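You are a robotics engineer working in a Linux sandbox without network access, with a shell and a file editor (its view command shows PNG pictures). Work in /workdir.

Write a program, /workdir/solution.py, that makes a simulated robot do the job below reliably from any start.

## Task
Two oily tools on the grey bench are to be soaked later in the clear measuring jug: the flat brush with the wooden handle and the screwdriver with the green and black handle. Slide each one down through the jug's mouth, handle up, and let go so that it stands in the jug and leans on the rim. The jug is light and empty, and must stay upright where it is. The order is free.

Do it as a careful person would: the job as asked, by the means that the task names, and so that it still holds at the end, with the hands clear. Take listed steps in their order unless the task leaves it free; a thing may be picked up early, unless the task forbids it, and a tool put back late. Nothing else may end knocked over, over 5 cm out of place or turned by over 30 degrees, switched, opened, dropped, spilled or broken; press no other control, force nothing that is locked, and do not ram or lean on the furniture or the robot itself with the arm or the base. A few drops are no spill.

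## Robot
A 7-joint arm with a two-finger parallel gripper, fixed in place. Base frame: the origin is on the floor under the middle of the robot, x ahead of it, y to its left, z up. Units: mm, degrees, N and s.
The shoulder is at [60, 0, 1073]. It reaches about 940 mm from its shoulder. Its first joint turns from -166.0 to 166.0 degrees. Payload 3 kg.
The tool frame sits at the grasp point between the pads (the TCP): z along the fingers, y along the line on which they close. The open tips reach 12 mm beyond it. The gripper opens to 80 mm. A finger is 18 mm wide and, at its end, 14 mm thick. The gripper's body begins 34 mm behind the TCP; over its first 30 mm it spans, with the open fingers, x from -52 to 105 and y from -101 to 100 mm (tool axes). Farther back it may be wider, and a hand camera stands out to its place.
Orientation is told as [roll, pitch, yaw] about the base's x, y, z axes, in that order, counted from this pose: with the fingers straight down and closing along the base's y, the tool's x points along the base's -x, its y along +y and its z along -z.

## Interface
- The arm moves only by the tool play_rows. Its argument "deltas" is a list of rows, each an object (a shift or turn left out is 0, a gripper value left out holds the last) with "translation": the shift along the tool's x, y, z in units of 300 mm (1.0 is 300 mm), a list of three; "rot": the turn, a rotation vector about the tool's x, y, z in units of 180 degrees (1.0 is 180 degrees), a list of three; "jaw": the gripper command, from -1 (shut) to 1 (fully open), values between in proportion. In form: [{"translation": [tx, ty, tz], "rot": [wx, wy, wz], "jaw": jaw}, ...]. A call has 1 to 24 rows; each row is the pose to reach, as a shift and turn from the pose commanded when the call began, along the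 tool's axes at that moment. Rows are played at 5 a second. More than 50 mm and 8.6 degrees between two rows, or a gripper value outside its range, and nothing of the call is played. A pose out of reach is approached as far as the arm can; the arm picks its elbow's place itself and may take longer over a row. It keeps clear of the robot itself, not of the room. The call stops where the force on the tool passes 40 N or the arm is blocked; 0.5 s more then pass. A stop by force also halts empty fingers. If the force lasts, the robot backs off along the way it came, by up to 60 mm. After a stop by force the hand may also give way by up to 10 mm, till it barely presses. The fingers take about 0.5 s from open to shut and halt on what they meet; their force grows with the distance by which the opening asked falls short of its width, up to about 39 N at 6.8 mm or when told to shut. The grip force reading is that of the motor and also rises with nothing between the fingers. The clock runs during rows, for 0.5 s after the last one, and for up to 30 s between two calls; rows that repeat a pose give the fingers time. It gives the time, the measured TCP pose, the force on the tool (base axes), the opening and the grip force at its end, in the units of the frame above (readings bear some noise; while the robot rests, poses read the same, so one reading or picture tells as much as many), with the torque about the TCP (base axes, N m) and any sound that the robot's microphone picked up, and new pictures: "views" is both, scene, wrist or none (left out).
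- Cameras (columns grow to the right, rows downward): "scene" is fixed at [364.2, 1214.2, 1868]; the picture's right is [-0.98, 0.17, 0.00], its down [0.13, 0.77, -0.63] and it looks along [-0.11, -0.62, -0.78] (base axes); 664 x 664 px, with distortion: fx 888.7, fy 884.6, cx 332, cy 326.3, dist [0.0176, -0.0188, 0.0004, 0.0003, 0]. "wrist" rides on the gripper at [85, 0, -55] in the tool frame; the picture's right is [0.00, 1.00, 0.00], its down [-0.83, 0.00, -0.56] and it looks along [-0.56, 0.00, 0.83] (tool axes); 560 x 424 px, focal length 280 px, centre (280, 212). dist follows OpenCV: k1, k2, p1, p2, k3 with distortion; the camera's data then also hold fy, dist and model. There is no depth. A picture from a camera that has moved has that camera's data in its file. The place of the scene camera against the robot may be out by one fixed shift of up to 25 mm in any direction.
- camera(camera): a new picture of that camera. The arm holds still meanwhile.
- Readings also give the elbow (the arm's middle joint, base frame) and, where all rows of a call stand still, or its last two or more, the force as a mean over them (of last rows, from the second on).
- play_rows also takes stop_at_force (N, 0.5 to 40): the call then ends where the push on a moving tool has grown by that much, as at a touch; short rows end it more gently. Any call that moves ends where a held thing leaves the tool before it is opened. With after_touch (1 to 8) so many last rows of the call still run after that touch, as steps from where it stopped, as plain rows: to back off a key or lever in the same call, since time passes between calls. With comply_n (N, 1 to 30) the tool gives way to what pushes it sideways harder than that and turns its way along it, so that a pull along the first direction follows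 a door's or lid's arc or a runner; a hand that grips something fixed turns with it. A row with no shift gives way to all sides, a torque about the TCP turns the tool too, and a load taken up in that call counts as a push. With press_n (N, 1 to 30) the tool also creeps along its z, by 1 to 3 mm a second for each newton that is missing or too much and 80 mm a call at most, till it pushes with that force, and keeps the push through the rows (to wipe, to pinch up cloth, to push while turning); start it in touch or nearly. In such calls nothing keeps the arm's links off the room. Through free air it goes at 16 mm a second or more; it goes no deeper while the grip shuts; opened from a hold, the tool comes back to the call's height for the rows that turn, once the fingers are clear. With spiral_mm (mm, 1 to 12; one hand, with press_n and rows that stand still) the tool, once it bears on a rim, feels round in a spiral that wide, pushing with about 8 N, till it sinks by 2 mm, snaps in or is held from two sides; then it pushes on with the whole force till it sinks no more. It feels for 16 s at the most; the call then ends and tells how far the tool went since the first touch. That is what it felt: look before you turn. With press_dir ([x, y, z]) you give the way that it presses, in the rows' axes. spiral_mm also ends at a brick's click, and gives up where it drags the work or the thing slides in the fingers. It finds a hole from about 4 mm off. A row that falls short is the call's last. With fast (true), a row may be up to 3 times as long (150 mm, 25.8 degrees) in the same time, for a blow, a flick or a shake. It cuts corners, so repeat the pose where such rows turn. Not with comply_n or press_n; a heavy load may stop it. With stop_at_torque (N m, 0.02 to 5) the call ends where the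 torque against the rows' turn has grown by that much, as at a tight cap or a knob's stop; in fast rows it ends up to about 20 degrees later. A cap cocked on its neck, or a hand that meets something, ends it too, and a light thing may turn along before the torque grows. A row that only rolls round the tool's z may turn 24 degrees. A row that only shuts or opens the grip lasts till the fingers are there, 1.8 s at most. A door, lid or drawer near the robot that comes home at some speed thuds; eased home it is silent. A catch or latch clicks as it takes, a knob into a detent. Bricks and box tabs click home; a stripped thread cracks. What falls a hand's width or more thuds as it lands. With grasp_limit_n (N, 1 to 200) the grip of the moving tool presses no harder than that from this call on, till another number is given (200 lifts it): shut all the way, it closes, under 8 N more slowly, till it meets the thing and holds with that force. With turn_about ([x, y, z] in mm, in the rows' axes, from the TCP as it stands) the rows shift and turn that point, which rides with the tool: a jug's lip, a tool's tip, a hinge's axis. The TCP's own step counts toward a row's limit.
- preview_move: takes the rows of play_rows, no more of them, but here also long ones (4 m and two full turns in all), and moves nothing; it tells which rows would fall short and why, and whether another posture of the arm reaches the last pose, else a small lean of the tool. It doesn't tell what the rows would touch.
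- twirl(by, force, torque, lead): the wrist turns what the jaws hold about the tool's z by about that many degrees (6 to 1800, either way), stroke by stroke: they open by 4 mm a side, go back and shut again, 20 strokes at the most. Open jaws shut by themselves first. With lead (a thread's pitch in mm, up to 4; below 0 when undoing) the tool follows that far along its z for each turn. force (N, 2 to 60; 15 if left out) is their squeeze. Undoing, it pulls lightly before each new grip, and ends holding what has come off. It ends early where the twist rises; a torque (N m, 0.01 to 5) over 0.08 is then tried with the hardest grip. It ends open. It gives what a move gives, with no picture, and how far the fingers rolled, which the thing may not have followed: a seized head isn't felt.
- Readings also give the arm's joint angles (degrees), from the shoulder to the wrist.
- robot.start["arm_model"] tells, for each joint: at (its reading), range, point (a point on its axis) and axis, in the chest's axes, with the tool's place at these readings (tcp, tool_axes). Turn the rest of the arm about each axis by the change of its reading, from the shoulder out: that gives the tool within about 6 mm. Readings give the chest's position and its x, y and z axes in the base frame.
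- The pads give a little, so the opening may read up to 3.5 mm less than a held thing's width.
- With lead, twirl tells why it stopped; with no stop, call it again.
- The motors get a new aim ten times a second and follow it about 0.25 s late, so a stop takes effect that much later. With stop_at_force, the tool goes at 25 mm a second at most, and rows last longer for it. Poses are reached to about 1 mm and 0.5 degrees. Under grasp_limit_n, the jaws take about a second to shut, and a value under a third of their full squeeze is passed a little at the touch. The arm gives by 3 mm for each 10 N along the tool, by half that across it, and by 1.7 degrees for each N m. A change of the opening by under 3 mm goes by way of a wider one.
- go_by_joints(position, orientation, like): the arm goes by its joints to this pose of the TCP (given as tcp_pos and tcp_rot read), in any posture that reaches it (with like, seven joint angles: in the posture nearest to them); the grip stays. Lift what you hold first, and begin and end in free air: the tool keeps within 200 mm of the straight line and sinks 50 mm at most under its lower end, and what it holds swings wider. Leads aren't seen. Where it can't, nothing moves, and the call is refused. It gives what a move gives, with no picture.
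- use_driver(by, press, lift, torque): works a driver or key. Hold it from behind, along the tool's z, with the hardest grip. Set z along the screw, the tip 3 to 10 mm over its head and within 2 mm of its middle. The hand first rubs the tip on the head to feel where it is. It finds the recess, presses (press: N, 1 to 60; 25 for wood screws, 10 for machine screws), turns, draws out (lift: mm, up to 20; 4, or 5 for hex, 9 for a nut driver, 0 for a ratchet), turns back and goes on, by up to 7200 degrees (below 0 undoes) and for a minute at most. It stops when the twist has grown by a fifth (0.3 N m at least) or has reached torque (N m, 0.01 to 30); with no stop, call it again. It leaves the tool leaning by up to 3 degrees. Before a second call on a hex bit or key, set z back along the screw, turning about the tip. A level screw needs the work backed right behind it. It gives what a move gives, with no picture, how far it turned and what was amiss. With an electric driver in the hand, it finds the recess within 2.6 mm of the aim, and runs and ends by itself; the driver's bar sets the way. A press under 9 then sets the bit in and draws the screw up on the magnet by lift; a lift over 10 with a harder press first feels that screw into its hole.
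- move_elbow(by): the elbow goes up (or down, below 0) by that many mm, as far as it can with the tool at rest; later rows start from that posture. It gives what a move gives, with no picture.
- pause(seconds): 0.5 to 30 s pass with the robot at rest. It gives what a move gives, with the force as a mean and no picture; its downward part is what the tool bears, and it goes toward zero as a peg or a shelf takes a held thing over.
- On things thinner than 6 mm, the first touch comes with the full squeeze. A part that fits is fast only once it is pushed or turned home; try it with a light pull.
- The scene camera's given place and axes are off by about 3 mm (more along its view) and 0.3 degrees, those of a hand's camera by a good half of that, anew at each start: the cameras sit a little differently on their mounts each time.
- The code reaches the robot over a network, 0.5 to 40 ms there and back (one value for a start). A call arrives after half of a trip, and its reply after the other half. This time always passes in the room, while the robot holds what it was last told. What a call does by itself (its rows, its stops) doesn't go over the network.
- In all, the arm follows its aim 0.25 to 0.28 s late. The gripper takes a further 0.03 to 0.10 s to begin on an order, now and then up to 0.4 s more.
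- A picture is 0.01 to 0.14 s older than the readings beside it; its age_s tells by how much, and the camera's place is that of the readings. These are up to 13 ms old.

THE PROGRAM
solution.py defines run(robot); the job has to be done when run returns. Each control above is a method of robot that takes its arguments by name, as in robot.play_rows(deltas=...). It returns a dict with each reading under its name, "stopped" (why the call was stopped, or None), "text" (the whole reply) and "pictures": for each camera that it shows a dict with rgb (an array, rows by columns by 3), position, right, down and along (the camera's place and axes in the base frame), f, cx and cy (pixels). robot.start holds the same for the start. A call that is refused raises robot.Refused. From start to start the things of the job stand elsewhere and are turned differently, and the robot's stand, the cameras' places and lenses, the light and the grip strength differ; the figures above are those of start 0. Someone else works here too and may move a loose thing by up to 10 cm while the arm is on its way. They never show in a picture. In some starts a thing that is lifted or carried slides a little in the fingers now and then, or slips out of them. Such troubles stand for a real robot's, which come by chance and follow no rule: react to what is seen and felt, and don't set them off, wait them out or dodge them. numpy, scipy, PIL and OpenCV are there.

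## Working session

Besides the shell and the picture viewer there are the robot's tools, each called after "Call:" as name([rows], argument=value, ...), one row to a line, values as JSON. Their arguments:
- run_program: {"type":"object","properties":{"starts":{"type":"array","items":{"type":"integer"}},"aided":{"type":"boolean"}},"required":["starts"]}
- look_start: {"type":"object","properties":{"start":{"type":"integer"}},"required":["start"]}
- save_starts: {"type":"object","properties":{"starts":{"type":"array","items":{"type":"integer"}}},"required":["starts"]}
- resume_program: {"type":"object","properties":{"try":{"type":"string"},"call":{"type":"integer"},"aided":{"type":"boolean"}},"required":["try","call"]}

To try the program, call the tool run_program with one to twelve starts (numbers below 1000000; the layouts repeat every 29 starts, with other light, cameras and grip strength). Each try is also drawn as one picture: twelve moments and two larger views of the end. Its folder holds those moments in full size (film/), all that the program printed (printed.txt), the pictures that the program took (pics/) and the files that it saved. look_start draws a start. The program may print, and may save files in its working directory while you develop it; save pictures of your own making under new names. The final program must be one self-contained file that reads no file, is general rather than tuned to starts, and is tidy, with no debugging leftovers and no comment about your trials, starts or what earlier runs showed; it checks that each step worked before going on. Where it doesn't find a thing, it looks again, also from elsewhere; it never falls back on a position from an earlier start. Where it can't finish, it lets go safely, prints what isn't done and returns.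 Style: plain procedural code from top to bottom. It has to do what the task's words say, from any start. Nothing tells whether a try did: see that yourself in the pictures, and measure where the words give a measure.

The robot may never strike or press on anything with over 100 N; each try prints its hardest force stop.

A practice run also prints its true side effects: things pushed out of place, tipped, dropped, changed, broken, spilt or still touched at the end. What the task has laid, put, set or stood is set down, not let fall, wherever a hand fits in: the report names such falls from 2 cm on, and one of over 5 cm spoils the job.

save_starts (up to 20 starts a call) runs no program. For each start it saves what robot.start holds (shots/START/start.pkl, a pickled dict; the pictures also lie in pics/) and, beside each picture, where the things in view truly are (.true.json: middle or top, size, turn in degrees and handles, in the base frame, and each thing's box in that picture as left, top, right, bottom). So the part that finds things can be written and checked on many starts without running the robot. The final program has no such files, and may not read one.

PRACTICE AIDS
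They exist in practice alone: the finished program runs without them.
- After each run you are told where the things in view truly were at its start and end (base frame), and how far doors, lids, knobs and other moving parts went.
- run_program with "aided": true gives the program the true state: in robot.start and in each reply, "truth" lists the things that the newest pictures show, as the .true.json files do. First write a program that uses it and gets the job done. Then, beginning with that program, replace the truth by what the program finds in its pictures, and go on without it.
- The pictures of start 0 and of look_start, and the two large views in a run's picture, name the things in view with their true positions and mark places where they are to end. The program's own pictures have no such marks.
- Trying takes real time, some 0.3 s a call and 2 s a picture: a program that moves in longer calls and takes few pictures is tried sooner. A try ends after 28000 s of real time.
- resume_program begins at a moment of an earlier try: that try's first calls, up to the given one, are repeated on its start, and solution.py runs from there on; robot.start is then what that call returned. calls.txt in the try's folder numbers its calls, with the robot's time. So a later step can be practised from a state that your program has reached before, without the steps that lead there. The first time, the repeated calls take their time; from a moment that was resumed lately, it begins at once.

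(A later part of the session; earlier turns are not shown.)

View /workdir/runs/036_start332/film.png

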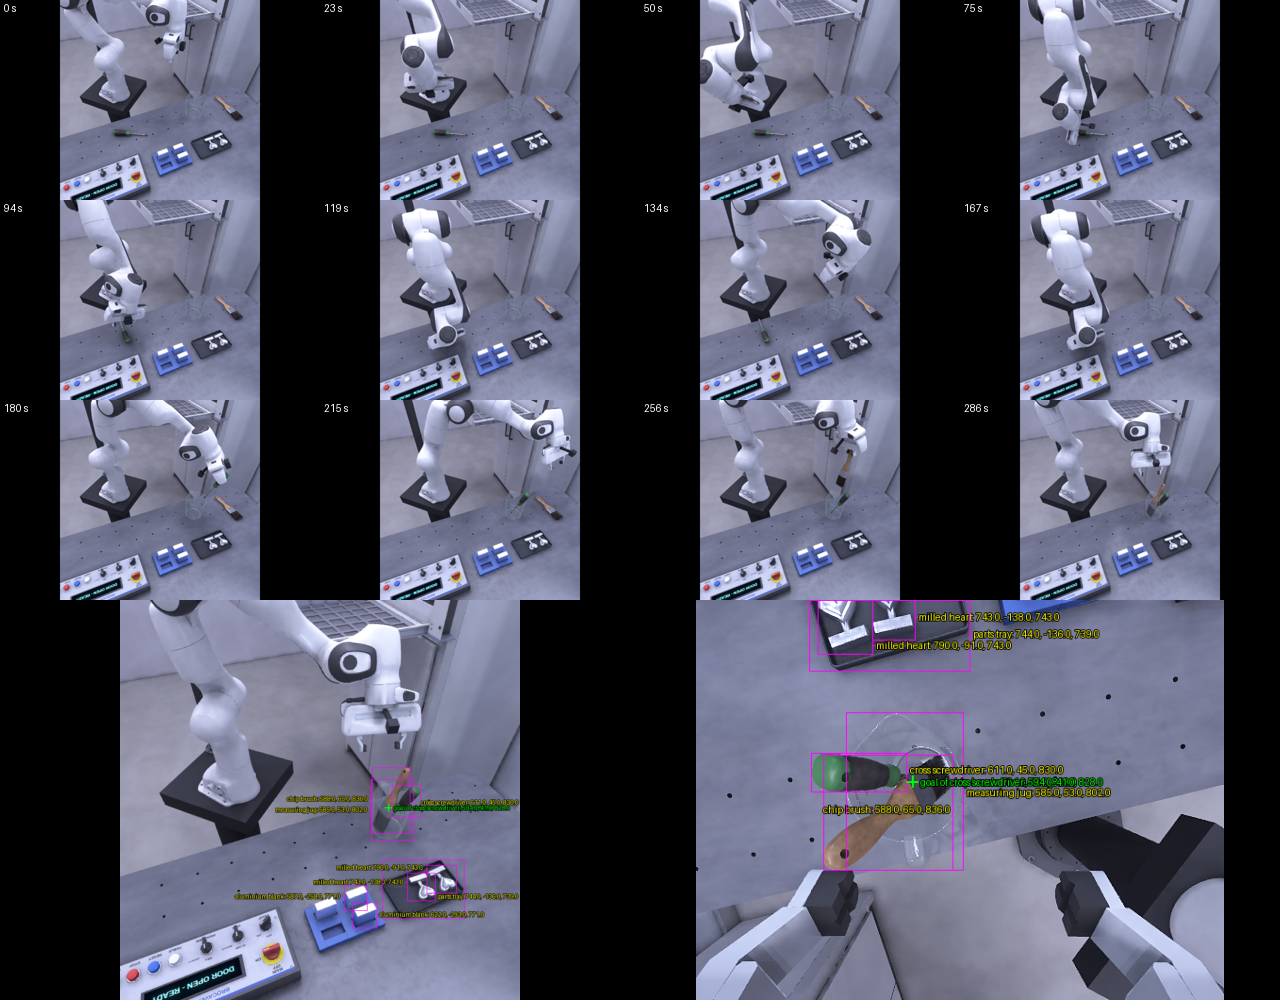

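Call:
run_program(starts=[333,334,335,336,337,338,339,340,341,342], aided=true)

```text
start 333: the program ran to its end; ended at 365 s after 222 calls; force stops 0; side effects: none; picture: runs/037_start333/film.png
truly, at the start (base frame, mm): chip brush middle [786.0, 228.0, 738.0], turned 130.0 degrees; measuring jug middle [506.0, 66.0, 802.0], turned -128.0 degrees; cross screwdriver middle [239.0, -205.0, 745.0], turned 11.0 degrees
truly, at the end (base frame, mm): chip brush middle [525.0, 118.0, 841.0], turned -105.0 degrees; measuring jug middle [506.0, 66.0, 802.0], turned -128.0 degrees; cross screwdriver middle [518.0, 77.0, 824.0], turned 165.0 degrees; milled heart middle [707.0, -122.0, 743.0], turned -131.0 degrees; milled heart middle [660.0, -169.0, 743.0], turned -138.0 degrees; parts tray middle [660.0, -167.0, 739.0], turned -134.0 degrees
truly, parts that move: light switch turns from 0 (shut) to 60 (open) degrees: 60 at the start, 60 to 60 on the way, 60 at the end; vice switch turns from 0 (shut) to 60 (open) degrees: 0 at the start, 0 to 0 on the way, 0 at the end; program switch turns from 0 (shut) to 60 (open) degrees: 0 at the start, 0 to 0 on the way, 0 at the end; main switch turns from 0 (shut) to 90 (open) degrees: 90 at the start, 90 to 90 on the way, 90 at the end; table button slides from 0 (shut) to 4 (open) mm: -0 at the start, -0 to -0 on the way, -0 at the end; reset button slides from 0 (shut) to 4 (open) mm: -0 at the start, -0 to -0 on the way, -0 at the end; stop button slides from 0 (shut) to 4 (open) mm: -0 at the start, -0 to -0 on the way, -0 at the end
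Trouble: the brush slipped out of the fingers.
Trouble: the brush slipped out of the fingers.
Both tools stand in the jug.

start 334: the program ran to its end; ended at 236 s after 142 calls; force stops 0; side effects: none; picture: runs/037_start334/film.png
truly, at the start (base frame, mm): chip brush middle [846.0, 358.0, 738.0], turned -25.0 degrees; measuring jug middle [735.0, 111.0, 802.0], turned 118.0 degrees; cross screwdriver middle [520.0, -204.0, 745.0], turned 67.0 degrees
truly, at the end (base frame, mm): chip brush middle [731.0, 136.0, 841.0], turned -74.0 degrees; measuring jug middle [735.0, 111.0, 802.0], turned 118.0 degrees; cross screwdriver middle [746.0, 98.0, 824.0], turned -164.0 degrees; milled heart middle [868.0, -169.0, 743.0], turned -131.0 degrees
truly, parts that move: light switch turns from 0 (shut) to 60 (open) degrees: 60 at the start, 60 to 60 on the way, 60 at the end; main switch turns from 0 (shut) to 90 (open) degrees: 90 at the start, 90 to 90 on the way, 90 at the end; vice switch turns from 0 (shut) to 60 (open) degrees: 0 at the start, 0 to 0 on the way, 0 at the end; program switch turns from 0 (shut) to 60 (open) degrees: 0 at the start, 0 to 0 on the way, 0 at the end; table button slides from 0 (shut) to 4 (open) mm: -0 at the start, -0 to -0 on the way, -0 at the end
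Both tools stand in the jug.

start 335: the program ran to its end; ended at 254 s after 145 calls; force stops 0; side effects: none; picture: runs/037_start335/film.png
truly, at the start (base frame, mm): chip brush middle [439.0, 675.0, 738.0], turned -19.0 degrees; measuring jug middle [308.0, 458.0, 802.0], turned -74.0 degrees; cross screwdriver middle [345.0, 72.0, 745.0], turned 39.0 degrees; aluminium blank middle [510.0, 140.0, 771.0], turned -90.0 degrees; aluminium blank middle [510.0, 55.0, 771.0], turned -90.0 degrees; aluminium blank middle [560.0, 140.0, 771.0], turned -90.0 degrees; blank rack middle [535.0, 97.0, 741.0], turned -90.0 degrees; milled heart middle [536.0, 335.0, 743.0], turned -93.0 degrees; parts tray middle [535.0, 337.0, 739.0], turned -89.0 degrees
truly, at the end (base frame, mm): chip brush middle [281.0, 509.0, 841.0], turned -48.0 degrees; measuring jug middle [308.0, 458.0, 802.0], turned -74.0 degrees; cross screwdriver middle [306.0, 476.0, 824.0], turned -148.0 degrees; milled heart middle [536.0, 401.0, 743.0], turned -86.0 degrees; milled heart middle [536.0, 335.0, 743.0], turned -93.0 degrees; parts tray middle [535.0, 337.0, 739.0], turned -89.0 degrees
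truly, parts that move: light switch turns from 0 (shut) to 60 (open) degrees: 60 at the start, 60 to 60 on the way, 60 at the end; main switch turns from 0 (shut) to 90 (open) degrees: 90 at the start, 90 to 90 on the way, 90 at the end; vice switch turns from 0 (shut) to 60 (open) degrees: 0 at the start, 0 to 0 on the way, 0 at the end; program switch turns from 0 (shut) to 60 (open) degrees: 0 at the start, 0 to 0 on the way, 0 at the end
Both tools stand in the jug.

start 336: the program ran to its end; ended at 347 s after 206 calls; force stops 0; side effects: none; picture: runs/037_start336/film.png
truly, at the start (base frame, mm): chip brush middle [879.0, 138.0, 738.0], turned 154.0 degrees; measuring jug middle [765.0, -82.0, 802.0], turned 46.0 degrees; cross screwdriver middle [491.0, -150.0, 745.0], turned 23.0 degrees; light switch middle [441.0, -448.0, 782.0], turned to 60.0 degrees (shut 0.0, open 60.0)
truly, at the end (base frame, mm): chip brush middle [789.0, -72.0, 841.0], turned -149.0 degrees; measuring jug middle [765.0, -82.0, 802.0], turned 46.0 degrees; cross screwdriver middle [756.0, -96.0, 824.0], turned 122.0 degrees; milled heart middle [867.0, -261.0, 743.0], turned -138.0 degrees; aluminium blank middle [710.0, -381.0, 771.0], turned -135.0 degrees; parts tray middle [868.0, -260.0, 739.0], turned -134.0 degrees; milled heart middle [914.0, -215.0, 743.0], turned -131.0 degrees; aluminium blank middle [746.0, -417.0, 771.0], turned -135.0 degrees; aluminium blank middle [650.0, -442.0, 771.0], turned -135.0 degrees
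truly, parts that move: light switch turns from 0 (shut) to 60 (open) degrees: 60 at the start, 60 to 60 on the way, 60 at the end; main switch turns from 0 (shut) to 90 (open) degrees: 90 at the start, 90 to 90 on the way, 90 at the end; vice switch turns from 0 (shut) to 60 (open) degrees: 0 at the start, 0 to 0 on the way, 0 at the end; program switch turns from 0 (shut) to 60 (open) degrees: 0 at the start, 0 to 0 on the way, 0 at the end
Trouble: the brush no longer lies where it lay.
Both tools stand in the jug.

start 337: the program ran to its end; ended at 238 s after 141 calls; force stops 0; side effects: none; picture: runs/037_start337/film.png
truly, at the start (base frame, mm): chip brush middle [781.0, 267.0, 738.0], turned 174.0 degrees; measuring jug middle [692.0, 43.0, 802.0], turned 124.0 degrees; cross screwdriver middle [590.0, -10.0, 745.0], turned -45.0 degrees
truly, at the end (base frame, mm): chip brush middle [702.0, 70.0, 840.0], turned -89.0 degrees; measuring jug middle [692.0, 43.0, 802.0], turned 123.0 degrees; cross screwdriver middle [704.0, 29.0, 824.0], turned -180.0 degrees; milled heart middle [823.0, -146.0, 743.0], turned -138.0 degrees; milled heart middle [869.0, -99.0, 743.0], turned -131.0 degrees; parts tray middle [823.0, -144.0, 739.0], turned -134.0 degrees; aluminium blank middle [666.0, -266.0, 771.0], turned -135.0 degrees; aluminium blank middle [701.0, -301.0, 771.0], turned -135.0 degrees
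truly, parts that move: light switch turns from 0 (shut) to 60 (open) degrees: 60 at the start, 60 to 60 on the way, 60 at the end; main switch turns from 0 (shut) to 90 (open) degrees: 90 at the start, 90 to 90 on the way, 90 at the end; vice switch turns from 0 (shut) to 60 (open) degrees: 0 at the start, 0 to 0 on the way, 0 at the end
Both tools stand in the jug.

start 338: the program ran to its end; ended at 386 s after 223 calls; force stops 0; side effects: none; picture: runs/037_start338/film.png
truly, at the start (base frame, mm): chip brush middle [928.0, 129.0, 738.0], turned -150.0 degrees; measuring jug middle [662.0, 181.0, 802.0], turned -40.0 degrees; cross screwdriver middle [556.0, -11.0, 745.0], turned -46.0 degrees
truly, at the end (base frame, mm): chip brush middle [691.0, 179.0, 842.0], turned 165.0 degrees; measuring jug middle [662.0, 181.0, 802.0], turned -40.0 degrees; cross screwdriver middle [652.0, 194.0, 824.0], turned -105.0 degrees; milled heart middle [778.0, -51.0, 743.0], turned -131.0 degrees; milled heart middle [731.0, -97.0, 743.0], turned -138.0 degrees; parts tray middle [732.0, -95.0, 739.0], turned -134.0 degrees; aluminium blank middle [575.0, -217.0, 771.0], turned -135.0 degrees; aluminium blank middle [610.0, -253.0, 771.0], turned -135.0 degrees
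truly, parts that move: main switch turns from 0 (shut) to 90 (open) degrees: 90 at the start, 90 to 90 on the way, 90 at the end; light switch turns from 0 (shut) to 60 (open) degrees: 60 at the start, 60 to 60 on the way, 60 at the end
Trouble: the screwdriver slipped out of the fingers.
Trouble: the screwdriver slipped out of the fingers.
Both tools stand in the jug.

start 339: the program ran to its end; ended at 431 s after 269 calls; force stops 0; side effects: none; picture: runs/037_start339/film.png
truly, at the start (base frame, mm): chip brush middle [882.0, 260.0, 738.0], turned -28.0 degrees; measuring jug middle [600.0, 97.0, 802.0], turned -167.0 degrees; cross screwdriver middle [387.0, -130.0, 745.0], turned 114.0 degrees; light switch middle [370.0, -448.0, 782.0], turned to 60.0 degrees (shut 0.0, open 60.0); aluminium blank middle [490.0, -352.0, 771.0], turned -135.0 degrees; main switch middle [420.0, -502.0, 795.0], turned to 90.0 degrees (shut 0.0, open 90.0); aluminium blank middle [550.0, -292.0, 771.0], turned -135.0 degrees; vice switch middle [320.0, -497.0, 782.0], turned to 0.0 degrees (shut 0.0, open 60.0); aluminium blank middle [586.0, -328.0, 771.0], turned -135.0 degrees; blank rack middle [538.0, -340.0, 741.0], turned -135.0 degrees; program switch middle [267.0, -550.0, 782.0], turned to 0.0 degrees (shut 0.0, open 60.0)
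truly, at the end (base frame, mm): chip brush middle [635.0, 136.0, 842.0], turned -120.0 degrees; measuring jug middle [600.0, 97.0, 802.0], turned -166.0 degrees; cross screwdriver middle [618.0, 100.0, 824.0], turned 149.0 degrees; milled heart middle [754.0, -126.0, 743.0], turned -131.0 degrees; milled heart middle [707.0, -172.0, 743.0], turned -138.0 degrees; parts tray middle [708.0, -170.0, 739.0], turned -134.0 degrees
truly, parts that move: light switch turns from 0 (shut) to 60 (open) degrees: 60 at the start, 60 to 60 on the way, 60 at the end; main switch turns from 0 (shut) to 90 (open) degrees: 90 at the start, 90 to 90 on the way, 90 at the end; vice switch turns from 0 (shut) to 60 (open) degrees: 0 at the start, 0 to 0 on the way, 0 at the end; program switch turns from 0 (shut) to 60 (open) degrees: 0 at the start, 0 to 0 on the way, 0 at the end
Trouble: the brush no longer lies where it lay.
Trouble: the brush slipped out of the fingers.
Trouble: the brush slipped out of the fingers.
Both tools stand in the jug.

start 340: the program ran to its end; ended at 267 s after 150 calls; force stops 0; side effects: none; picture: runs/037_start340/film.png
truly, at the start (base frame, mm): chip brush middle [350.0, 268.0, 738.0], turned -53.0 degrees; measuring jug middle [667.0, -38.0, 802.0], turned -165.0 degrees; cross screwdriver middle [892.0, 108.0, 745.0], turned -173.0 degrees
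truly, at the end (base frame, mm): chip brush middle [661.0, -67.0, 840.0], turned 61.0 degrees; measuring jug middle [667.0, -38.0, 802.0], turned -165.0 degrees; cross screwdriver middle [686.0, -33.0, 824.0], turned 151.0 degrees
truly, parts that move: main switch turns from 0 (shut) to 90 (open) degrees: 90 at the start, 90 to 90 on the way, 90 at the end; light switch turns from 0 (shut) to 60 (open) degrees: 60 at the start, 60 to 60 on the way, 60 at the end
Both tools stand in the jug.

start 341: the program ran to its end; ended at 342 s after 209 calls; force stops 0; side effects: none; picture: runs/037_start341/film.png
truly, at the start (base frame, mm): chip brush middle [360.0, 239.0, 738.0], turned 81.0 degrees; measuring jug middle [554.0, 189.0, 802.0], turned 3.0 degrees; cross screwdriver middle [857.0, 120.0, 745.0], turned 41.0 degrees
truly, at the end (base frame, mm): chip brush middle [550.0, 227.0, 841.0], turned -104.0 degrees; measuring jug middle [553.0, 189.0, 802.0], turned 3.0 degrees; cross screwdriver middle [543.0, 188.0, 824.0], turned 167.0 degrees; milled heart middle [595.0, 386.0, 743.0], turned 4.0 degrees; milled heart middle [661.0, 386.0, 743.0], turned -3.0 degrees; parts tray middle [659.0, 385.0, 739.0], turned 1.0 degrees
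Trouble: the brush no longer lies where it lay.
Both tools stand in the jug.

start 342: the program ran to its end; ended at 319 s after 195 calls; force stops 0; side effects: none; picture: runs/037_start342/film.png
truly, at the start (base frame, mm): chip brush middle [392.0, 679.0, 738.0], turned 150.0 degrees; measuring jug middle [341.0, 490.0, 802.0], turned -83.0 degrees; cross screwdriver middle [316.0, 263.0, 745.0], turned 177.0 degrees
truly, at the end (base frame, mm): chip brush middle [305.0, 526.0, 841.0], turned -31.0 degrees; measuring jug middle [341.0, 490.0, 802.0], turned -83.0 degrees; cross screwdriver middle [342.0, 508.0, 824.0], turned -117.0 degrees; milled heart middle [536.0, 477.0, 743.0], turned -86.0 degrees; milled heart middle [536.0, 411.0, 743.0], turned -93.0 degrees; parts tray middle [535.0, 413.0, 739.0], turned -89.0 degrees; aluminium blank middle [510.0, 215.0, 771.0], turned -90.0 degrees; aluminium blank middle [560.0, 215.0, 771.0], turned -90.0 degrees
truly, parts that move: light switch turns from 0 (shut) to 60 (open) degrees: 60 at the start, 60 to 60 on the way, 60 at the end; main switch turns from 0 (shut) to 90 (open) degrees: 90 at the start, 90 to 90 on the way, 90 at the end; vice switch turns from 0 (shut) to 60 (open) degrees: 0 at the start, 0 to 0 on the way, 0 at the end
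Trouble: the brush slipped out of the fingers.
Both tools stand in the jug.
```

```bash
cd /workdir && python3 rep.py 037 | cut -c1-480
```

```text
333: drag3 br@140/0.0 drag3 sc@28/-0.45 sc@26/0.69 P23>-15/h24 s.40 s.36 br@30/0.64 P13>75/h37 [235 brush slipped out of fingers.] br@30/0.64 [279 brush slipped out of fingers.] br@30/0.64 P13>75/h37 P13>75/h30 s.28 s.27 [365 Both tools stand in jug.] sc [-40,11,1] 30>-16 r-2.7 br [2,12,12] 16>75 r1.3
334: drag3 sc@84/0.06 sc@26/0.69 P23>15/h24 s.58 s.57 br@30/0.64 P13>105/h37 s.52 s.44 [235 Both tools stand in jug.] sc [-39,-11,3] 30>15 r-1.5 br [-4,7,11] 17>104 r0.5
335: drag3 sc@70/-0.45 sc@26/0.55 P23>30/h34 s.56 s.55 br@30/0.64 P12>150/h40 s.41 s.43 [253 Both tools stand in jug.] sc [-36,-18,3] 29>31 r-1.0 br [-3,14,13] 16>131 r0.8
336: drag3 br@168/0.0 [58 brush no longer lies where it lay.] drag3 br@140/0.0 drag3 sc@84/0.06 sc@26/0.69 P23>-60/h24 s.51 s.49 br@30/0.64 P13>30/h37 s.57 s.51 [347 Both tools stand in jug.] sc [-21,36,5] 30>-59 r-0.2 br [9,6,12] 16>30 r1.2
337: drag3 br@140/0.0 sc@26/0.69 P23>-0/h24 s.57 s.56 br@30/0.64 P15>90/h35 s.50 s.48 [237 Both tools stand in jug.] sc [-41,-1,3] 30>-1 r-1.5 br [1,5,12] 18>89 r0.8
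338: nodrag stroke drag110 br@154/0.0 sc@26/0.69 [159 screwdriver slipped out of fingers.] sc@26/0.55 [206 screwdriver slipped out of fingers.] sc@26/0.55 P23>75/h34 s.63 s.60 br@30/0.64 P13>-15/h37 P13>-15/h31 s.54 s.55 [385 Both tools stand in jug.] sc [-9,-39,2] 30>76 r-2.0 br [15,-6,11] 14>-13 r1.0
339: drag3 br@70/0.5 [50 brush no longer lies where it lay.] drag3 br@28/0.26 drag3 sc@42/0.32 sc@26/0.69 P23>-30/h24 s.53 s.47 br@30/0.64 P13>60/h37 [291 brush slipped out of fingers.] br@30/0.64 [347 brush slipped out of fingers.] br@30/0.64 P13>60/h37 P13>60/h31 s.50 s.45 [431 Both tools stand in jug.] sc [-32,23,4] 29>-32 r0.4 br [8,12,12] 15>60 r0.4
340: drag110 sc@154/0.06 sc@26/0.55 P23>-30/h34 s.57 s.56 br@30/0.64 P15>-120/h35 s.51 s.44 [266 Both tools stand in jug.] sc [-34,22,2] 30>-28 r-2.0 br [-4,-5,12] 18>-119 r0.9
341: drag3 br@140/-0.26 [50 brush no longer lies where it lay.] drag3 br@196/-0.26 drag3 sc@42/0.06 sc@26/0.69 P23>-15/h24 s.59 s.57 br@30/0.64 P13>75/h37 s.57 s.49 [342 Both tools stand in jug.] sc [-39,10,2] 29>-12 r-0.8 br [3,9,12] 16>76 r0.8
342: drag3 br@28/0.26 drag3 sc@14/0.06 sc@26/0.55 P23>60/h34 s.64 s.61 br@30/0.64 [231 brush slipped out of fingers.] br@30/0.5 P15>150/h45 s.56 s.50 [318 Both tools stand in jug.] sc [-18,-37,2] 30>63 r-1.8 br [-10,4,12] 16>148 r0.5
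```

Call:
run_program(starts=[343,344,345,346,347,348,349,350,352], aided=true)

```text
start 343: the program ran to its end; ended at 279 s after 162 calls; force stops 0; side effects: none; picture: runs/038_start343/film.png
truly, at the start (base frame, mm): chip brush middle [925.0, 86.0, 738.0], turned 55.0 degrees; measuring jug middle [651.0, 42.0, 802.0], turned -117.0 degrees; cross screwdriver middle [360.0, -257.0, 745.0], turned -121.0 degrees
truly, at the end (base frame, mm): chip brush middle [649.0, 93.0, 840.0], turned -75.0 degrees; measuring jug middle [651.0, 42.0, 802.0], turned -117.0 degrees; cross screwdriver middle [661.0, 57.0, 824.0], turned -163.0 degrees; milled heart middle [736.0, -108.0, 743.0], turned -131.0 degrees; milled heart middle [690.0, -155.0, 743.0], turned -138.0 degrees; parts tray middle [690.0, -153.0, 739.0], turned -134.0 degrees; aluminium blank middle [533.0, -275.0, 771.0], turned -135.0 degrees
truly, parts that move: light switch turns from 0 (shut) to 60 (open) degrees: 60 at the start, 60 to 60 on the way, 60 at the end; main switch turns from 0 (shut) to 90 (open) degrees: 90 at the start, 90 to 90 on the way, 90 at the end; vice switch turns from 0 (shut) to 60 (open) degrees: 0 at the start, 0 to 0 on the way, 0 at the end; program switch turns from 0 (shut) to 60 (open) degrees: 0 at the start, 0 to 0 on the way, 0 at the end; table button slides from 0 (shut) to 4 (open) mm: -0 at the start, -0 to -0 on the way, -0 at the end; reset button slides from 0 (shut) to 4 (open) mm: -0 at the start, -0 to -0 on the way, -0 at the end; stop button slides from 0 (shut) to 4 (open) mm: -0 at the start, -0 to -0 on the way, -0 at the end; start button slides from 0 (shut) to 4 (open) mm: -0 at the start, -0 to -0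 on the way, -0 at the end
Both tools stand in the jug.

start 344: the program ran to its end; ended at 368 s after 225 calls; force stops 0; side effects: none; picture: runs/038_start344/film.png
truly, at the start (base frame, mm): chip brush middle [240.0, 305.0, 738.0], turned -110.0 degrees; measuring jug middle [322.0, 533.0, 802.0], turned -138.0 degrees; cross screwdriver middle [666.0, 545.0, 745.0], turned -156.0 degrees
truly, at the end (base frame, mm): chip brush middle [321.0, 505.0, 841.0], turned 76.0 degrees; measuring jug middle [322.0, 533.0, 802.0], turned -138.0 degrees; cross screwdriver middle [336.0, 546.0, 824.0], turned -179.0 degrees; milled heart middle [267.0, 731.0, 743.0], turned 49.0 degrees; milled heart middle [314.0, 778.0, 743.0], turned 42.0 degrees
Trouble: the brush slipped out of the fingers.
Trouble: the brush slipped out of the fingers.
Both tools stand in the jug.

start 345: the program ran to its end; ended at 292 s after 178 calls; force stops 0; side effects: none; picture: runs/038_start345/film.png
truly, at the start (base frame, mm): chip brush middle [837.0, 267.0, 738.0], turned -90.0 degrees; measuring jug middle [679.0, 74.0, 802.0], turned 68.0 degrees; cross screwdriver middle [374.0, -128.0, 745.0], turned -127.0 degrees
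truly, at the end (base frame, mm): chip brush middle [661.0, 83.0, 835.0], turned -96.0 degrees; measuring jug middle [677.0, 74.0, 802.0], turned 65.0 degrees; cross screwdriver middle [691.0, 65.0, 832.0], turned -172.0 degrees; milled heart middle [805.0, -106.0, 743.0], turned -131.0 degrees; milled heart middle [758.0, -153.0, 743.0], turned -138.0 degrees; parts tray middle [759.0, -151.0, 739.0], turned -134.0 degrees; aluminium blank middle [601.0, -273.0, 771.0], turned -135.0 degrees
truly, parts that move: light switch turns from 0 (shut) to 60 (open) degrees: 60 at the start, 60 to 60 on the way, 60 at the end; vice switch turns from 0 (shut) to 60 (open) degrees: 0 at the start, 0 to 0 on the way, 0 at the end; main switch turns from 0 (shut) to 90 (open) degrees: 90 at the start, 90 to 90 on the way, 90 at the end; program switch turns from 0 (shut) to 60 (open) degrees: 0 at the start, 0 to 0 on the way, 0 at the end
Both tools stand in the jug.

start 346: the program ran to its end; ended at 339 s after 198 calls; force stops 0; side effects: none; picture: runs/038_start346/film.png
truly, at the start (base frame, mm): chip brush middle [500.0, 693.0, 738.0], turned -176.0 degrees; measuring jug middle [373.0, 487.0, 802.0], turned 179.0 degrees; cross screwdriver middle [374.0, -74.0, 745.0], turned -150.0 degrees
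truly, at the end (base frame, mm): chip brush middle [360.0, 516.0, 841.0], turned -44.0 degrees; measuring jug middle [373.0, 487.0, 802.0], turned 179.0 degrees; cross screwdriver middle [391.0, 489.0, 824.0], turned -137.0 degrees; milled heart middle [536.0, 402.0, 743.0], turned -86.0 degrees; milled heart middle [536.0, 336.0, 743.0], turned -93.0 degrees; parts tray middle [535.0, 338.0, 739.0], turned -89.0 degrees; aluminium blank middle [510.0, 141.0, 771.0], turned -90.0 degrees; aluminium blank middle [560.0, 141.0, 771.0], turned -90.0 degrees
truly, parts that move: light switch turns from 0 (shut) to 60 (open) degrees: 60 at the start, 60 to 60 on the way, 60 at the end; vice switch turns from 0 (shut) to 60 (open) degrees: 0 at the start, 0 to 0 on the way, 0 at the end; main switch turns from 0 (shut) to 90 (open) degrees: 90 at the start, 90 to 90 on the way, 90 at the end; program switch turns from 0 (shut) to 60 (open) degrees: 0 at the start, 0 to 0 on the way, 0 at the end; table button slides from 0 (shut) to 4 (open) mm: -0 at the start, -0 to -0 on the way, -0 at the end; reset button slides from 0 (shut) to 4 (open) mm: -0 at the start, -0 to -0 on the way, -0 at the end; stop button slides from 0 (shut) to 4 (open) mm: -0 at the start, -0 to -0 on the way, -0 at the end; start button slides from 0 (shut) to 4 (open) mm: -0 at the start, -0 to -0 on the way, -0 at the end
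Trouble: the screwdriver no longer lies where it lay.
Both tools stand in the jug.

start 347: the program ran to its end; ended at 334 s after 209 calls; force stops 0; side effects: none; picture: runs/038_start347/film.png
truly, at the start (base frame, mm): chip brush middle [925.0, 151.0, 738.0], turned -1.0 degrees; measuring jug middle [600.0, 23.0, 802.0], turned 120.0 degrees; cross screwdriver middle [436.0, -268.0, 745.0], turned -141.0 degrees
truly, at the end (base frame, mm): chip brush middle [597.0, 50.0, 842.0], turned -74.0 degrees; measuring jug middle [600.0, 23.0, 802.0], turned 120.0 degrees; cross screwdriver middle [611.0, 12.0, 824.0], turned -166.0 degrees; milled heart middle [718.0, -182.0, 743.0], turned -138.0 degrees; milled heart middle [765.0, -135.0, 743.0], turned -131.0 degrees; parts tray middle [718.0, -180.0, 739.0], turned -134.0 degrees; aluminium blank middle [561.0, -302.0, 771.0], turned -135.0 degrees; aluminium blank middle [596.0, -337.0, 771.0], turned -135.0 degrees
truly, parts that move: light switch turns from 0 (shut) to 60 (open) degrees: 60 at the start, 60 to 60 on the way, 60 at the end; main switch turns from 0 (shut) to 90 (open) degrees: 90 at the start, 90 to 90 on the way, 90 at the end; vice switch turns from 0 (shut) to 60 (open) degrees: 0 at the start, 0 to 0 on the way, 0 at the end; program switch turns from 0 (shut) to 60 (open) degrees: 0 at the start, 0 to 0 on the way, 0 at the end; table button slides from 0 (shut) to 4 (open) mm: -0 at the start, -0 to -0 on the way, -0 at the end; reset button slides from 0 (shut) to 4 (open) mm: -0 at the start, -0 to -0 on the way, -0 at the end
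Trouble: the brush no longer lies where it lay.
Both tools stand in the jug.

start 348: the program ran to its end; ended at 333 s after 197 calls; force stops 0; side effects: none; picture: runs/038_start348/film.png
truly, at the start (base frame, mm): chip brush middle [359.0, 695.0, 738.0], turned 150.0 degrees; measuring jug middle [356.0, 484.0, 802.0], turned 40.0 degrees; cross screwdriver middle [364.0, 178.0, 745.0], turned 22.0 degrees; milled heart middle [536.0, 349.0, 743.0], turned -93.0 degrees; milled heart middle [536.0, 415.0, 743.0], turned -86.0 degrees; parts tray middle [535.0, 351.0, 739.0], turned -89.0 degrees; aluminium blank middle [510.0, 154.0, 771.0], turned -90.0 degrees
truly, at the end (base frame, mm): chip brush middle [315.0, 501.0, 841.0], turned -44.0 degrees; measuring jug middle [356.0, 484.0, 802.0], turned 40.0 degrees; cross screwdriver middle [347.0, 478.0, 824.0], turned -135.0 degrees; milled heart middle [536.0, 415.0, 743.0], turned -86.0 degrees; milled heart middle [536.0, 349.0, 743.0], turned -93.0 degrees; parts tray middle [535.0, 351.0, 739.0], turned -89.0 degrees; aluminium blank middle [510.0, 154.0, 771.0], turned -90.0 degrees
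truly, parts that move: light switch turns from 0 (shut) to 60 (open) degrees: 60 at the start, 60 to 60 on the way, 60 at the end; main switch turns from 0 (shut) to 90 (open) degrees: 90 at the start, 90 to 90 on the way, 90 at the end; vice switch turns from 0 (shut) to 60 (open) degrees: 0 at the start, 0 to 0 on the way, 0 at the end
Trouble: the brush no longer lies where it lay.
Both tools stand in the jug.

start 349: the program ran to its end; ended at 383 s after 235 calls; force stops 0; side effects: none; picture: runs/038_start349/film.png
truly, at the start (base frame, mm): chip brush middle [539.0, 714.0, 738.0], turned -8.0 degrees; measuring jug middle [408.0, 329.0, 802.0], turned -74.0 degrees; cross screwdriver middle [387.0, 96.0, 745.0], turned 66.0 degrees; aluminium blank middle [557.0, 282.0, 771.0], turned -90.0 degrees; aluminium blank middle [557.0, 197.0, 771.0], turned -90.0 degrees; aluminium blank middle [607.0, 282.0, 771.0], turned -90.0 degrees; milled heart middle [583.0, 478.0, 743.0], turned -93.0 degrees
truly, at the end (base frame, mm): chip brush middle [363.0, 357.0, 843.0], turned -17.0 degrees; measuring jug middle [408.0, 329.0, 802.0], turned -74.0 degrees; cross screwdriver middle [404.0, 347.0, 824.0], turned -104.0 degrees; aluminium blank middle [557.0, 282.0, 771.0], turned -90.0 degrees; aluminium blank middle [557.0, 197.0, 771.0], turned -90.0 degrees; aluminium blank middle [607.0, 282.0, 771.0], turned -90.0 degrees; blank rack middle [582.0, 240.0, 741.0], turned -90.0 degrees; milled heart middle [583.0, 478.0, 743.0], turned -93.0 degrees; parts tray middle [582.0, 480.0, 739.0], turned -89.0 degrees; milled heart middle [583.0, 544.0, 743.0], turned -86.0 degrees
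truly, parts that move: light switch turns from 0 (shut) to 60 (open) degrees: 60 at the start, 60 to 60 on the way, 60 at the end; main switch turns from 0 (shut) to 90 (open) degrees: 90 at the start, 90 to 90 on the way, 90 at the end; vice switch turns from 0 (shut) to 60 (open) degrees: 0 at the start, 0 to 0 on the way, 0 at the end; program switch turns from 0 (shut) to 60 (open) degrees: 0 at the start, 0 to 0 on the way, 0 at the end; table button slides from 0 (shut) to 4 (open) mm: -0 at the start, -0 to -0 on the way, -0 at the end; reset button slides from 0 (shut) to 4 (open) mm: -0 at the start, -0 to -0 on the way, -0 at the end; stop button slides from 0 (shut) to 4 (open) mm: -0 at the start, -0 to -0 on the way, -0 at the end
Trouble: the brush no longer lies where it lay.
Trouble: the brush slipped out of the fingers.
Trouble: the brush slipped out of the fingers.
Both tools stand in the jug.

start 350: the program ran to its end; ended at 735 s after 433 calls; force stops 0; side effects: none; picture: runs/038_start350/film.png
truly, at the start (base frame, mm): chip brush middle [481.0, 710.0, 738.0], turned -126.0 degrees; measuring jug middle [301.0, 438.0, 802.0], turned 41.0 degrees; cross screwdriver middle [429.0, -35.0, 745.0], turned -76.0 degrees
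truly, at the end (base frame, mm): chip brush middle [252.0, 428.0, 840.0], turned 0.0 degrees; measuring jug middle [301.0, 437.0, 802.0], turned 41.0 degrees; cross screwdriver middle [293.0, 438.0, 820.0], turned -89.0 degrees; milled heart middle [579.0, 378.0, 743.0], turned -93.0 degrees; milled heart middle [579.0, 444.0, 743.0], turned -86.0 degrees; parts tray middle [578.0, 380.0, 739.0], turned -89.0 degrees
truly, parts that move: light switch turns from 0 (shut) to 60 (open) degrees: 60 at the start, 60 to 60 on the way, 60 at the end; vice switch turns from 0 (shut) to 60 (open) degrees: 0 at the start, 0 to 0 on the way, 0 at the end; main switch turns from 0 (shut) to 90 (open) degrees: 90 at the start, 90 to 90 on the way, 90 at the end; program switch turns from 0 (shut) to 60 (open) degrees: 0 at the start, 0 to 0 on the way, 0 at the end; table button slides from 0 (shut) to 4 (open) mm: -0 at the start, -0 to -0 on the way, -0 at the end; reset button slides from 0 (shut) to 4 (open) mm: -0 at the start, -0 to -0 on the way, -0 at the end; stop button slides from 0 (shut) to 4 (open) mm: -0 at the start, -0 to -0 on the way, -0 at the end; emergency stop slides from 0 (shut) to 8 (open) mm: 0 at the start, 0 to 0 on the way, 0 at the end
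Trouble: the screwdriver slipped out of the fingers.
Trouble: the screwdriver slipped out of the fingers.
Trouble: the screwdriver slipped out of the fingers.
Trouble: the screwdriver slipped out of the fingers.
Trouble: the brush slipped out of the fingers.
Both tools stand in the jug.

start 352: the program ran to its end; ended at 292 s after 176 calls; force stops 0; side effects: none; picture: runs/038_start352/film.png
truly, at the start (base frame, mm): chip brush middle [514.0, 362.0, 738.0], turned 70.0 degrees; measuring jug middle [584.0, 126.0, 802.0], turned 171.0 degrees; cross screwdriver middle [909.0, -45.0, 745.0], turned -161.0 degrees
truly, at the end (base frame, mm): chip brush middle [626.0, 151.0, 841.0], turned -135.0 degrees; measuring jug middle [584.0, 126.0, 802.0], turned 171.0 degrees; cross screwdriver middle [603.0, 123.0, 824.0], turned 135.0 degrees; milled heart middle [756.0, 345.0, 743.0], turned 4.0 degrees
Both tools stand in the jug.
```

```bash
cd /workdir && python3 rep.py 038 | cut -c1-480
```

```text
343: drag3 br@14/0.26 drag3 sc@84/0.55 sc@26/0.55 P23>15/h34 s.42 s.38 br@30/0.64 P13>105/h37 s.41 s.36 [279 Both tools stand in jug.] sc [-39,-11,3] 30>17 r-1.5 br [-1,5,12] 18>104 r0.3
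344: drag3 br@140/0.5 drag3 sc@84/-0.2 sc@26/0.69 P23>-0/h24 s.54 s.51 br@30/0.64 [235 brush slipped out of fingers.] br@30/0.64 [280 brush slipped out of fingers.] br@30/0.64 P13>-105/h37 s.51 s.43 [367 Both tools stand in jug.] sc [-41,1,3] 30>2 r-0.9 br [-4,-10,11] 16>-103 r0.7
345: nodrag stroke drag3 br@70/0.0 drag3 sc@42/0.55 sc@26/0.55 P23>15/h34 s.45 s.43 br@30/0.64 P24>90/h29 s.54 s.51 JUG-2,+0 [292 Both tools stand in jug.] sc [-6,0,3] 19>8 r-1.7 br [-17,-32,15] 31>82 r0.2
346: drag3 br@168/0.0 drag3 sc@55/0.55 [120 screwdriver no longer lies where it lay.] drag3 sc@84/0.55 sc@26/0.55 P23>45/h34 s.43 s.42 br@30/0.64 P13>135/h37 s.47 s.37 [338 Both tools stand in jug.] sc [-30,-28,3] 30>43 r-2.1 br [-8,9,11] 15>134 r0.9
347: drag3 br@28/0.26 [58 brush no longer lies where it lay.] drag3 br@28/0.26 drag3 sc@41/0.06 sc@26/0.55 P23>15/h34 s.60 s.58 br@30/0.64 P13>105/h37 s.57 s.49 [333 Both tools stand in jug.] sc [-40,-8,1] 30>13 r-2.1 br [-4,13,11] 15>104 r0.5
348: drag3 br@140/0.0 [50 brush no longer lies where it lay.] drag3 br@196/0.0 drag3 sc@56/-0.45 sc@26/0.69 P23>45/h24 s.58 s.57 br@30/0.64 P13>135/h37 s.50 s.47 [333 Both tools stand in jug.] sc [-31,-28,2] 30>44 r-1.2 br [-9,4,11] 16>134 r0.5
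349: drag3 br@14/0.71 [50 brush no longer lies where it lay.] drag3 sc@55/-0.45 sc@26/0.55 P23>75/h34 s.56 s.55 br@30/0.64 [252 brush slipped out of fingers.] br@30/0.64 [298 brush slipped out of fingers.] br@30/0.64 P13>165/h37 P13>165/h31 s.49 s.40 [383 Both tools stand in jug.] sc [-10,-39,2] 30>76 r-3.1 br [-25,8,11] 9>161 r1.4
350: drag3 br@154/0.0 sc@26/0.69 P23>60/h24 [119 screwdriver slipped out of fingers.] drag3 sc@69/-0.45 [186 screwdriver slipped out of fingers.] drag3 sc@83/-0.45 drag3 sc@41/0.06 sc@26/0.55 [331 screwdriver slipped out of fingers.] drag3 sc@42/0.32 sc@26/0.69 P23>60/h24 [424 screwdriver slipped out of fingers.] drag3 sc@84/-0.45 drag3 sc@28/0.55 sc@26/0.55 P23>90/h34 s.52 s.46 br@30/0.64 [649 brush slipped out of fingers.] br@30/0.64 P15>180/h35 s.51 s.47 [735 Both tools st
352: drag3 br@140/0.0 drag3 sc@168/0.06 sc@26/0.69 P23>-45/h24 s.56 s.53 br@30/0.64 P13>45/h37 P13>45/h28 s.59 s.53 [292 Both tools stand in jug.] sc [-27,30,3] 30>-45 r-1.3 br [6,5,12] 17>45 r1.2
```

```bash
cd /workdir && grep -nE "plan|open|standing|JUG|stop|find_held" runs/038_start345/dev.txt | cut -c1-190 | tail -28; grep -E "standing|open;" runs/036_start332/dev.txt | cut -c1-150
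```

```text
17: 53.0    stop 33 play_rows stopped in row 8: the force on the tool changed by as much as was asked; the commanded pose now lies on the ro [-0.2, 0.6, -0.3]
27: 91.1 open; tip [171.0, 70.0, 9.0]
40:147.7    stop 86 play_rows stopped in row 3: the force on the tool changed by as much as was asked; the commanded pose now lies on the ro [-0.3, -0.7, -0.3]
41:147.7 open; tip [-339.9, -83.0, 7.2]
49:179.4  find_held v33 0.93 gap 4.1 tilt 31.5 [26.8, 0.0, 3.8] err mid [-3.3, -1.6, -3.3] dir [-1.5, -1.3]
50:183.3  find_held v34 0.93 gap 2.9 tilt 32.1 [26.7, 0.0, 4.9] err mid [-3.0, -0.3, -4.0] dir [-0.1, -2.0]
51:183.3  plan 480 ('tip', [-23, -6, 5], 'lean 23 to 15', 'hand tilt 34', 'score 39.3') t0.5
52:187.6  find_held v35 0.94 gap 12.6 tilt 34.9 [27.4, 0.0, 6.1] err mid [-3.8, -0.3, -3.7] dir [-0.3, -1.3]
55:192.8  find_held v36 0.92 gap 9.0 tilt 37.4 [26.1, 0.0, 7.2] err mid [-3.4, 0.4, -3.2] dir [-0.2, -0.7]
56:197.4  find_held v37 0.93 gap 1.1 tilt 37.1 [25.8, 0.0, 7.1] err mid [-3.1, 0.4, -3.0] dir [0.0, 0.1]
57:203.1    stop 120 play_rows stopped in row 5: the force on the tool changed by as much as was asked; the commanded pose now lies on the ro [0.3, -0.3, 0.2]
59:203.1 open; tip [-20.3, -5.7, 14.0]
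62:218.0  standing screwdriver 0.93 tip [-6, 0, 4] lean 18 to 13 err mid [-0.6, -1.1, -5.6] dir [-0.0, -5.9] rim -1.0
70:249.7  find_held v47 0.97 gap 4.3 tilt 41.9 [29.0, -0.0, 6.0] err mid [-3.9, -0.4, 0.4] dir [-0.5, -1.9]
71:253.3  find_held v48 0.96 gap 2.6 tilt 42.8 [28.0, -0.0, 5.5] err mid [-3.1, -0.8, -0.8] dir [-0.5, -2.6]
72:253.3  plan 100 ('tip', [-14, -24, 9], 'lean 24 to 90', 'hand tilt 29', 'score 32.0') t0.2
73:260.7  find_held v49 0.95 gap 4.7 tilt 43.3 [28.2, -0.0, 5.8] err mid [-2.4, -0.5, -1.1] dir [-0.2, -3.9]
76:265.7  find_held v50 0.95 gap 3.0 tilt 42.8 [28.5, -0.0, 6.0] err mid [-3.4, -0.0, -1.2] dir [0.6, -3.3]
77:270.1  find_held v51 0.95 gap 11.6 tilt 45.5 [27.3, -0.0, 5.5] err mid [-2.4, 0.4, -1.2] dir [-0.0, -3.7]
78:270.1    JUG MOVED [679.0, 74.0, 802.0] [677.0, 74.0, 802.0] 68.0 65.0 0
79:277.5    stop 165 play_rows stopped in row 14: the force on the tool changed by as much as was asked; the commanded pose now lies on the r [-0.5, 0.3, 1.0]
81:277.5 open; tip [-13.4, -22.6, 11.3]
84:292.5  standing screwdriver 0.94 tip [-6, 0, 3] lean 19 to 8 err mid [0.6, 0.6, -5.1] dir [0.3, -5.1] rim -1.7
85:292.5  standing brush 0.97 tip [-17, -32, 15] lean 31 to 82 err mid [-4.5, -1.0, 1.5] dir [0.1, 1.0] rim 0.2
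 88.8 open; tip [-426.8, -220.5, 6.4]
191.6 open; tip [-21.5, -5.6, 10.9]
208.6  standing screwdriver 0.92 tip [-11, -4, 3] lean 21 to 15 err mid [-1.0, -1.1, -7.4] dir [-0.1, -5.0] rim -1.9
271.1 open; tip [-18.4, -16.9, 12.7]
285.8  standing screwdriver 0.93 tip [-11, -5, 3] lean 21 to 15 err mid [-0.8, -0.5, -7.7] dir [0.2, -6.0] rim -2.5
285.8  standing brush 0.97 tip [-26, -25, 16] lean 30 to 67 err mid [-6.3, 0.1, 0.2] dir [0.1, 0.6] rim 1.8
```

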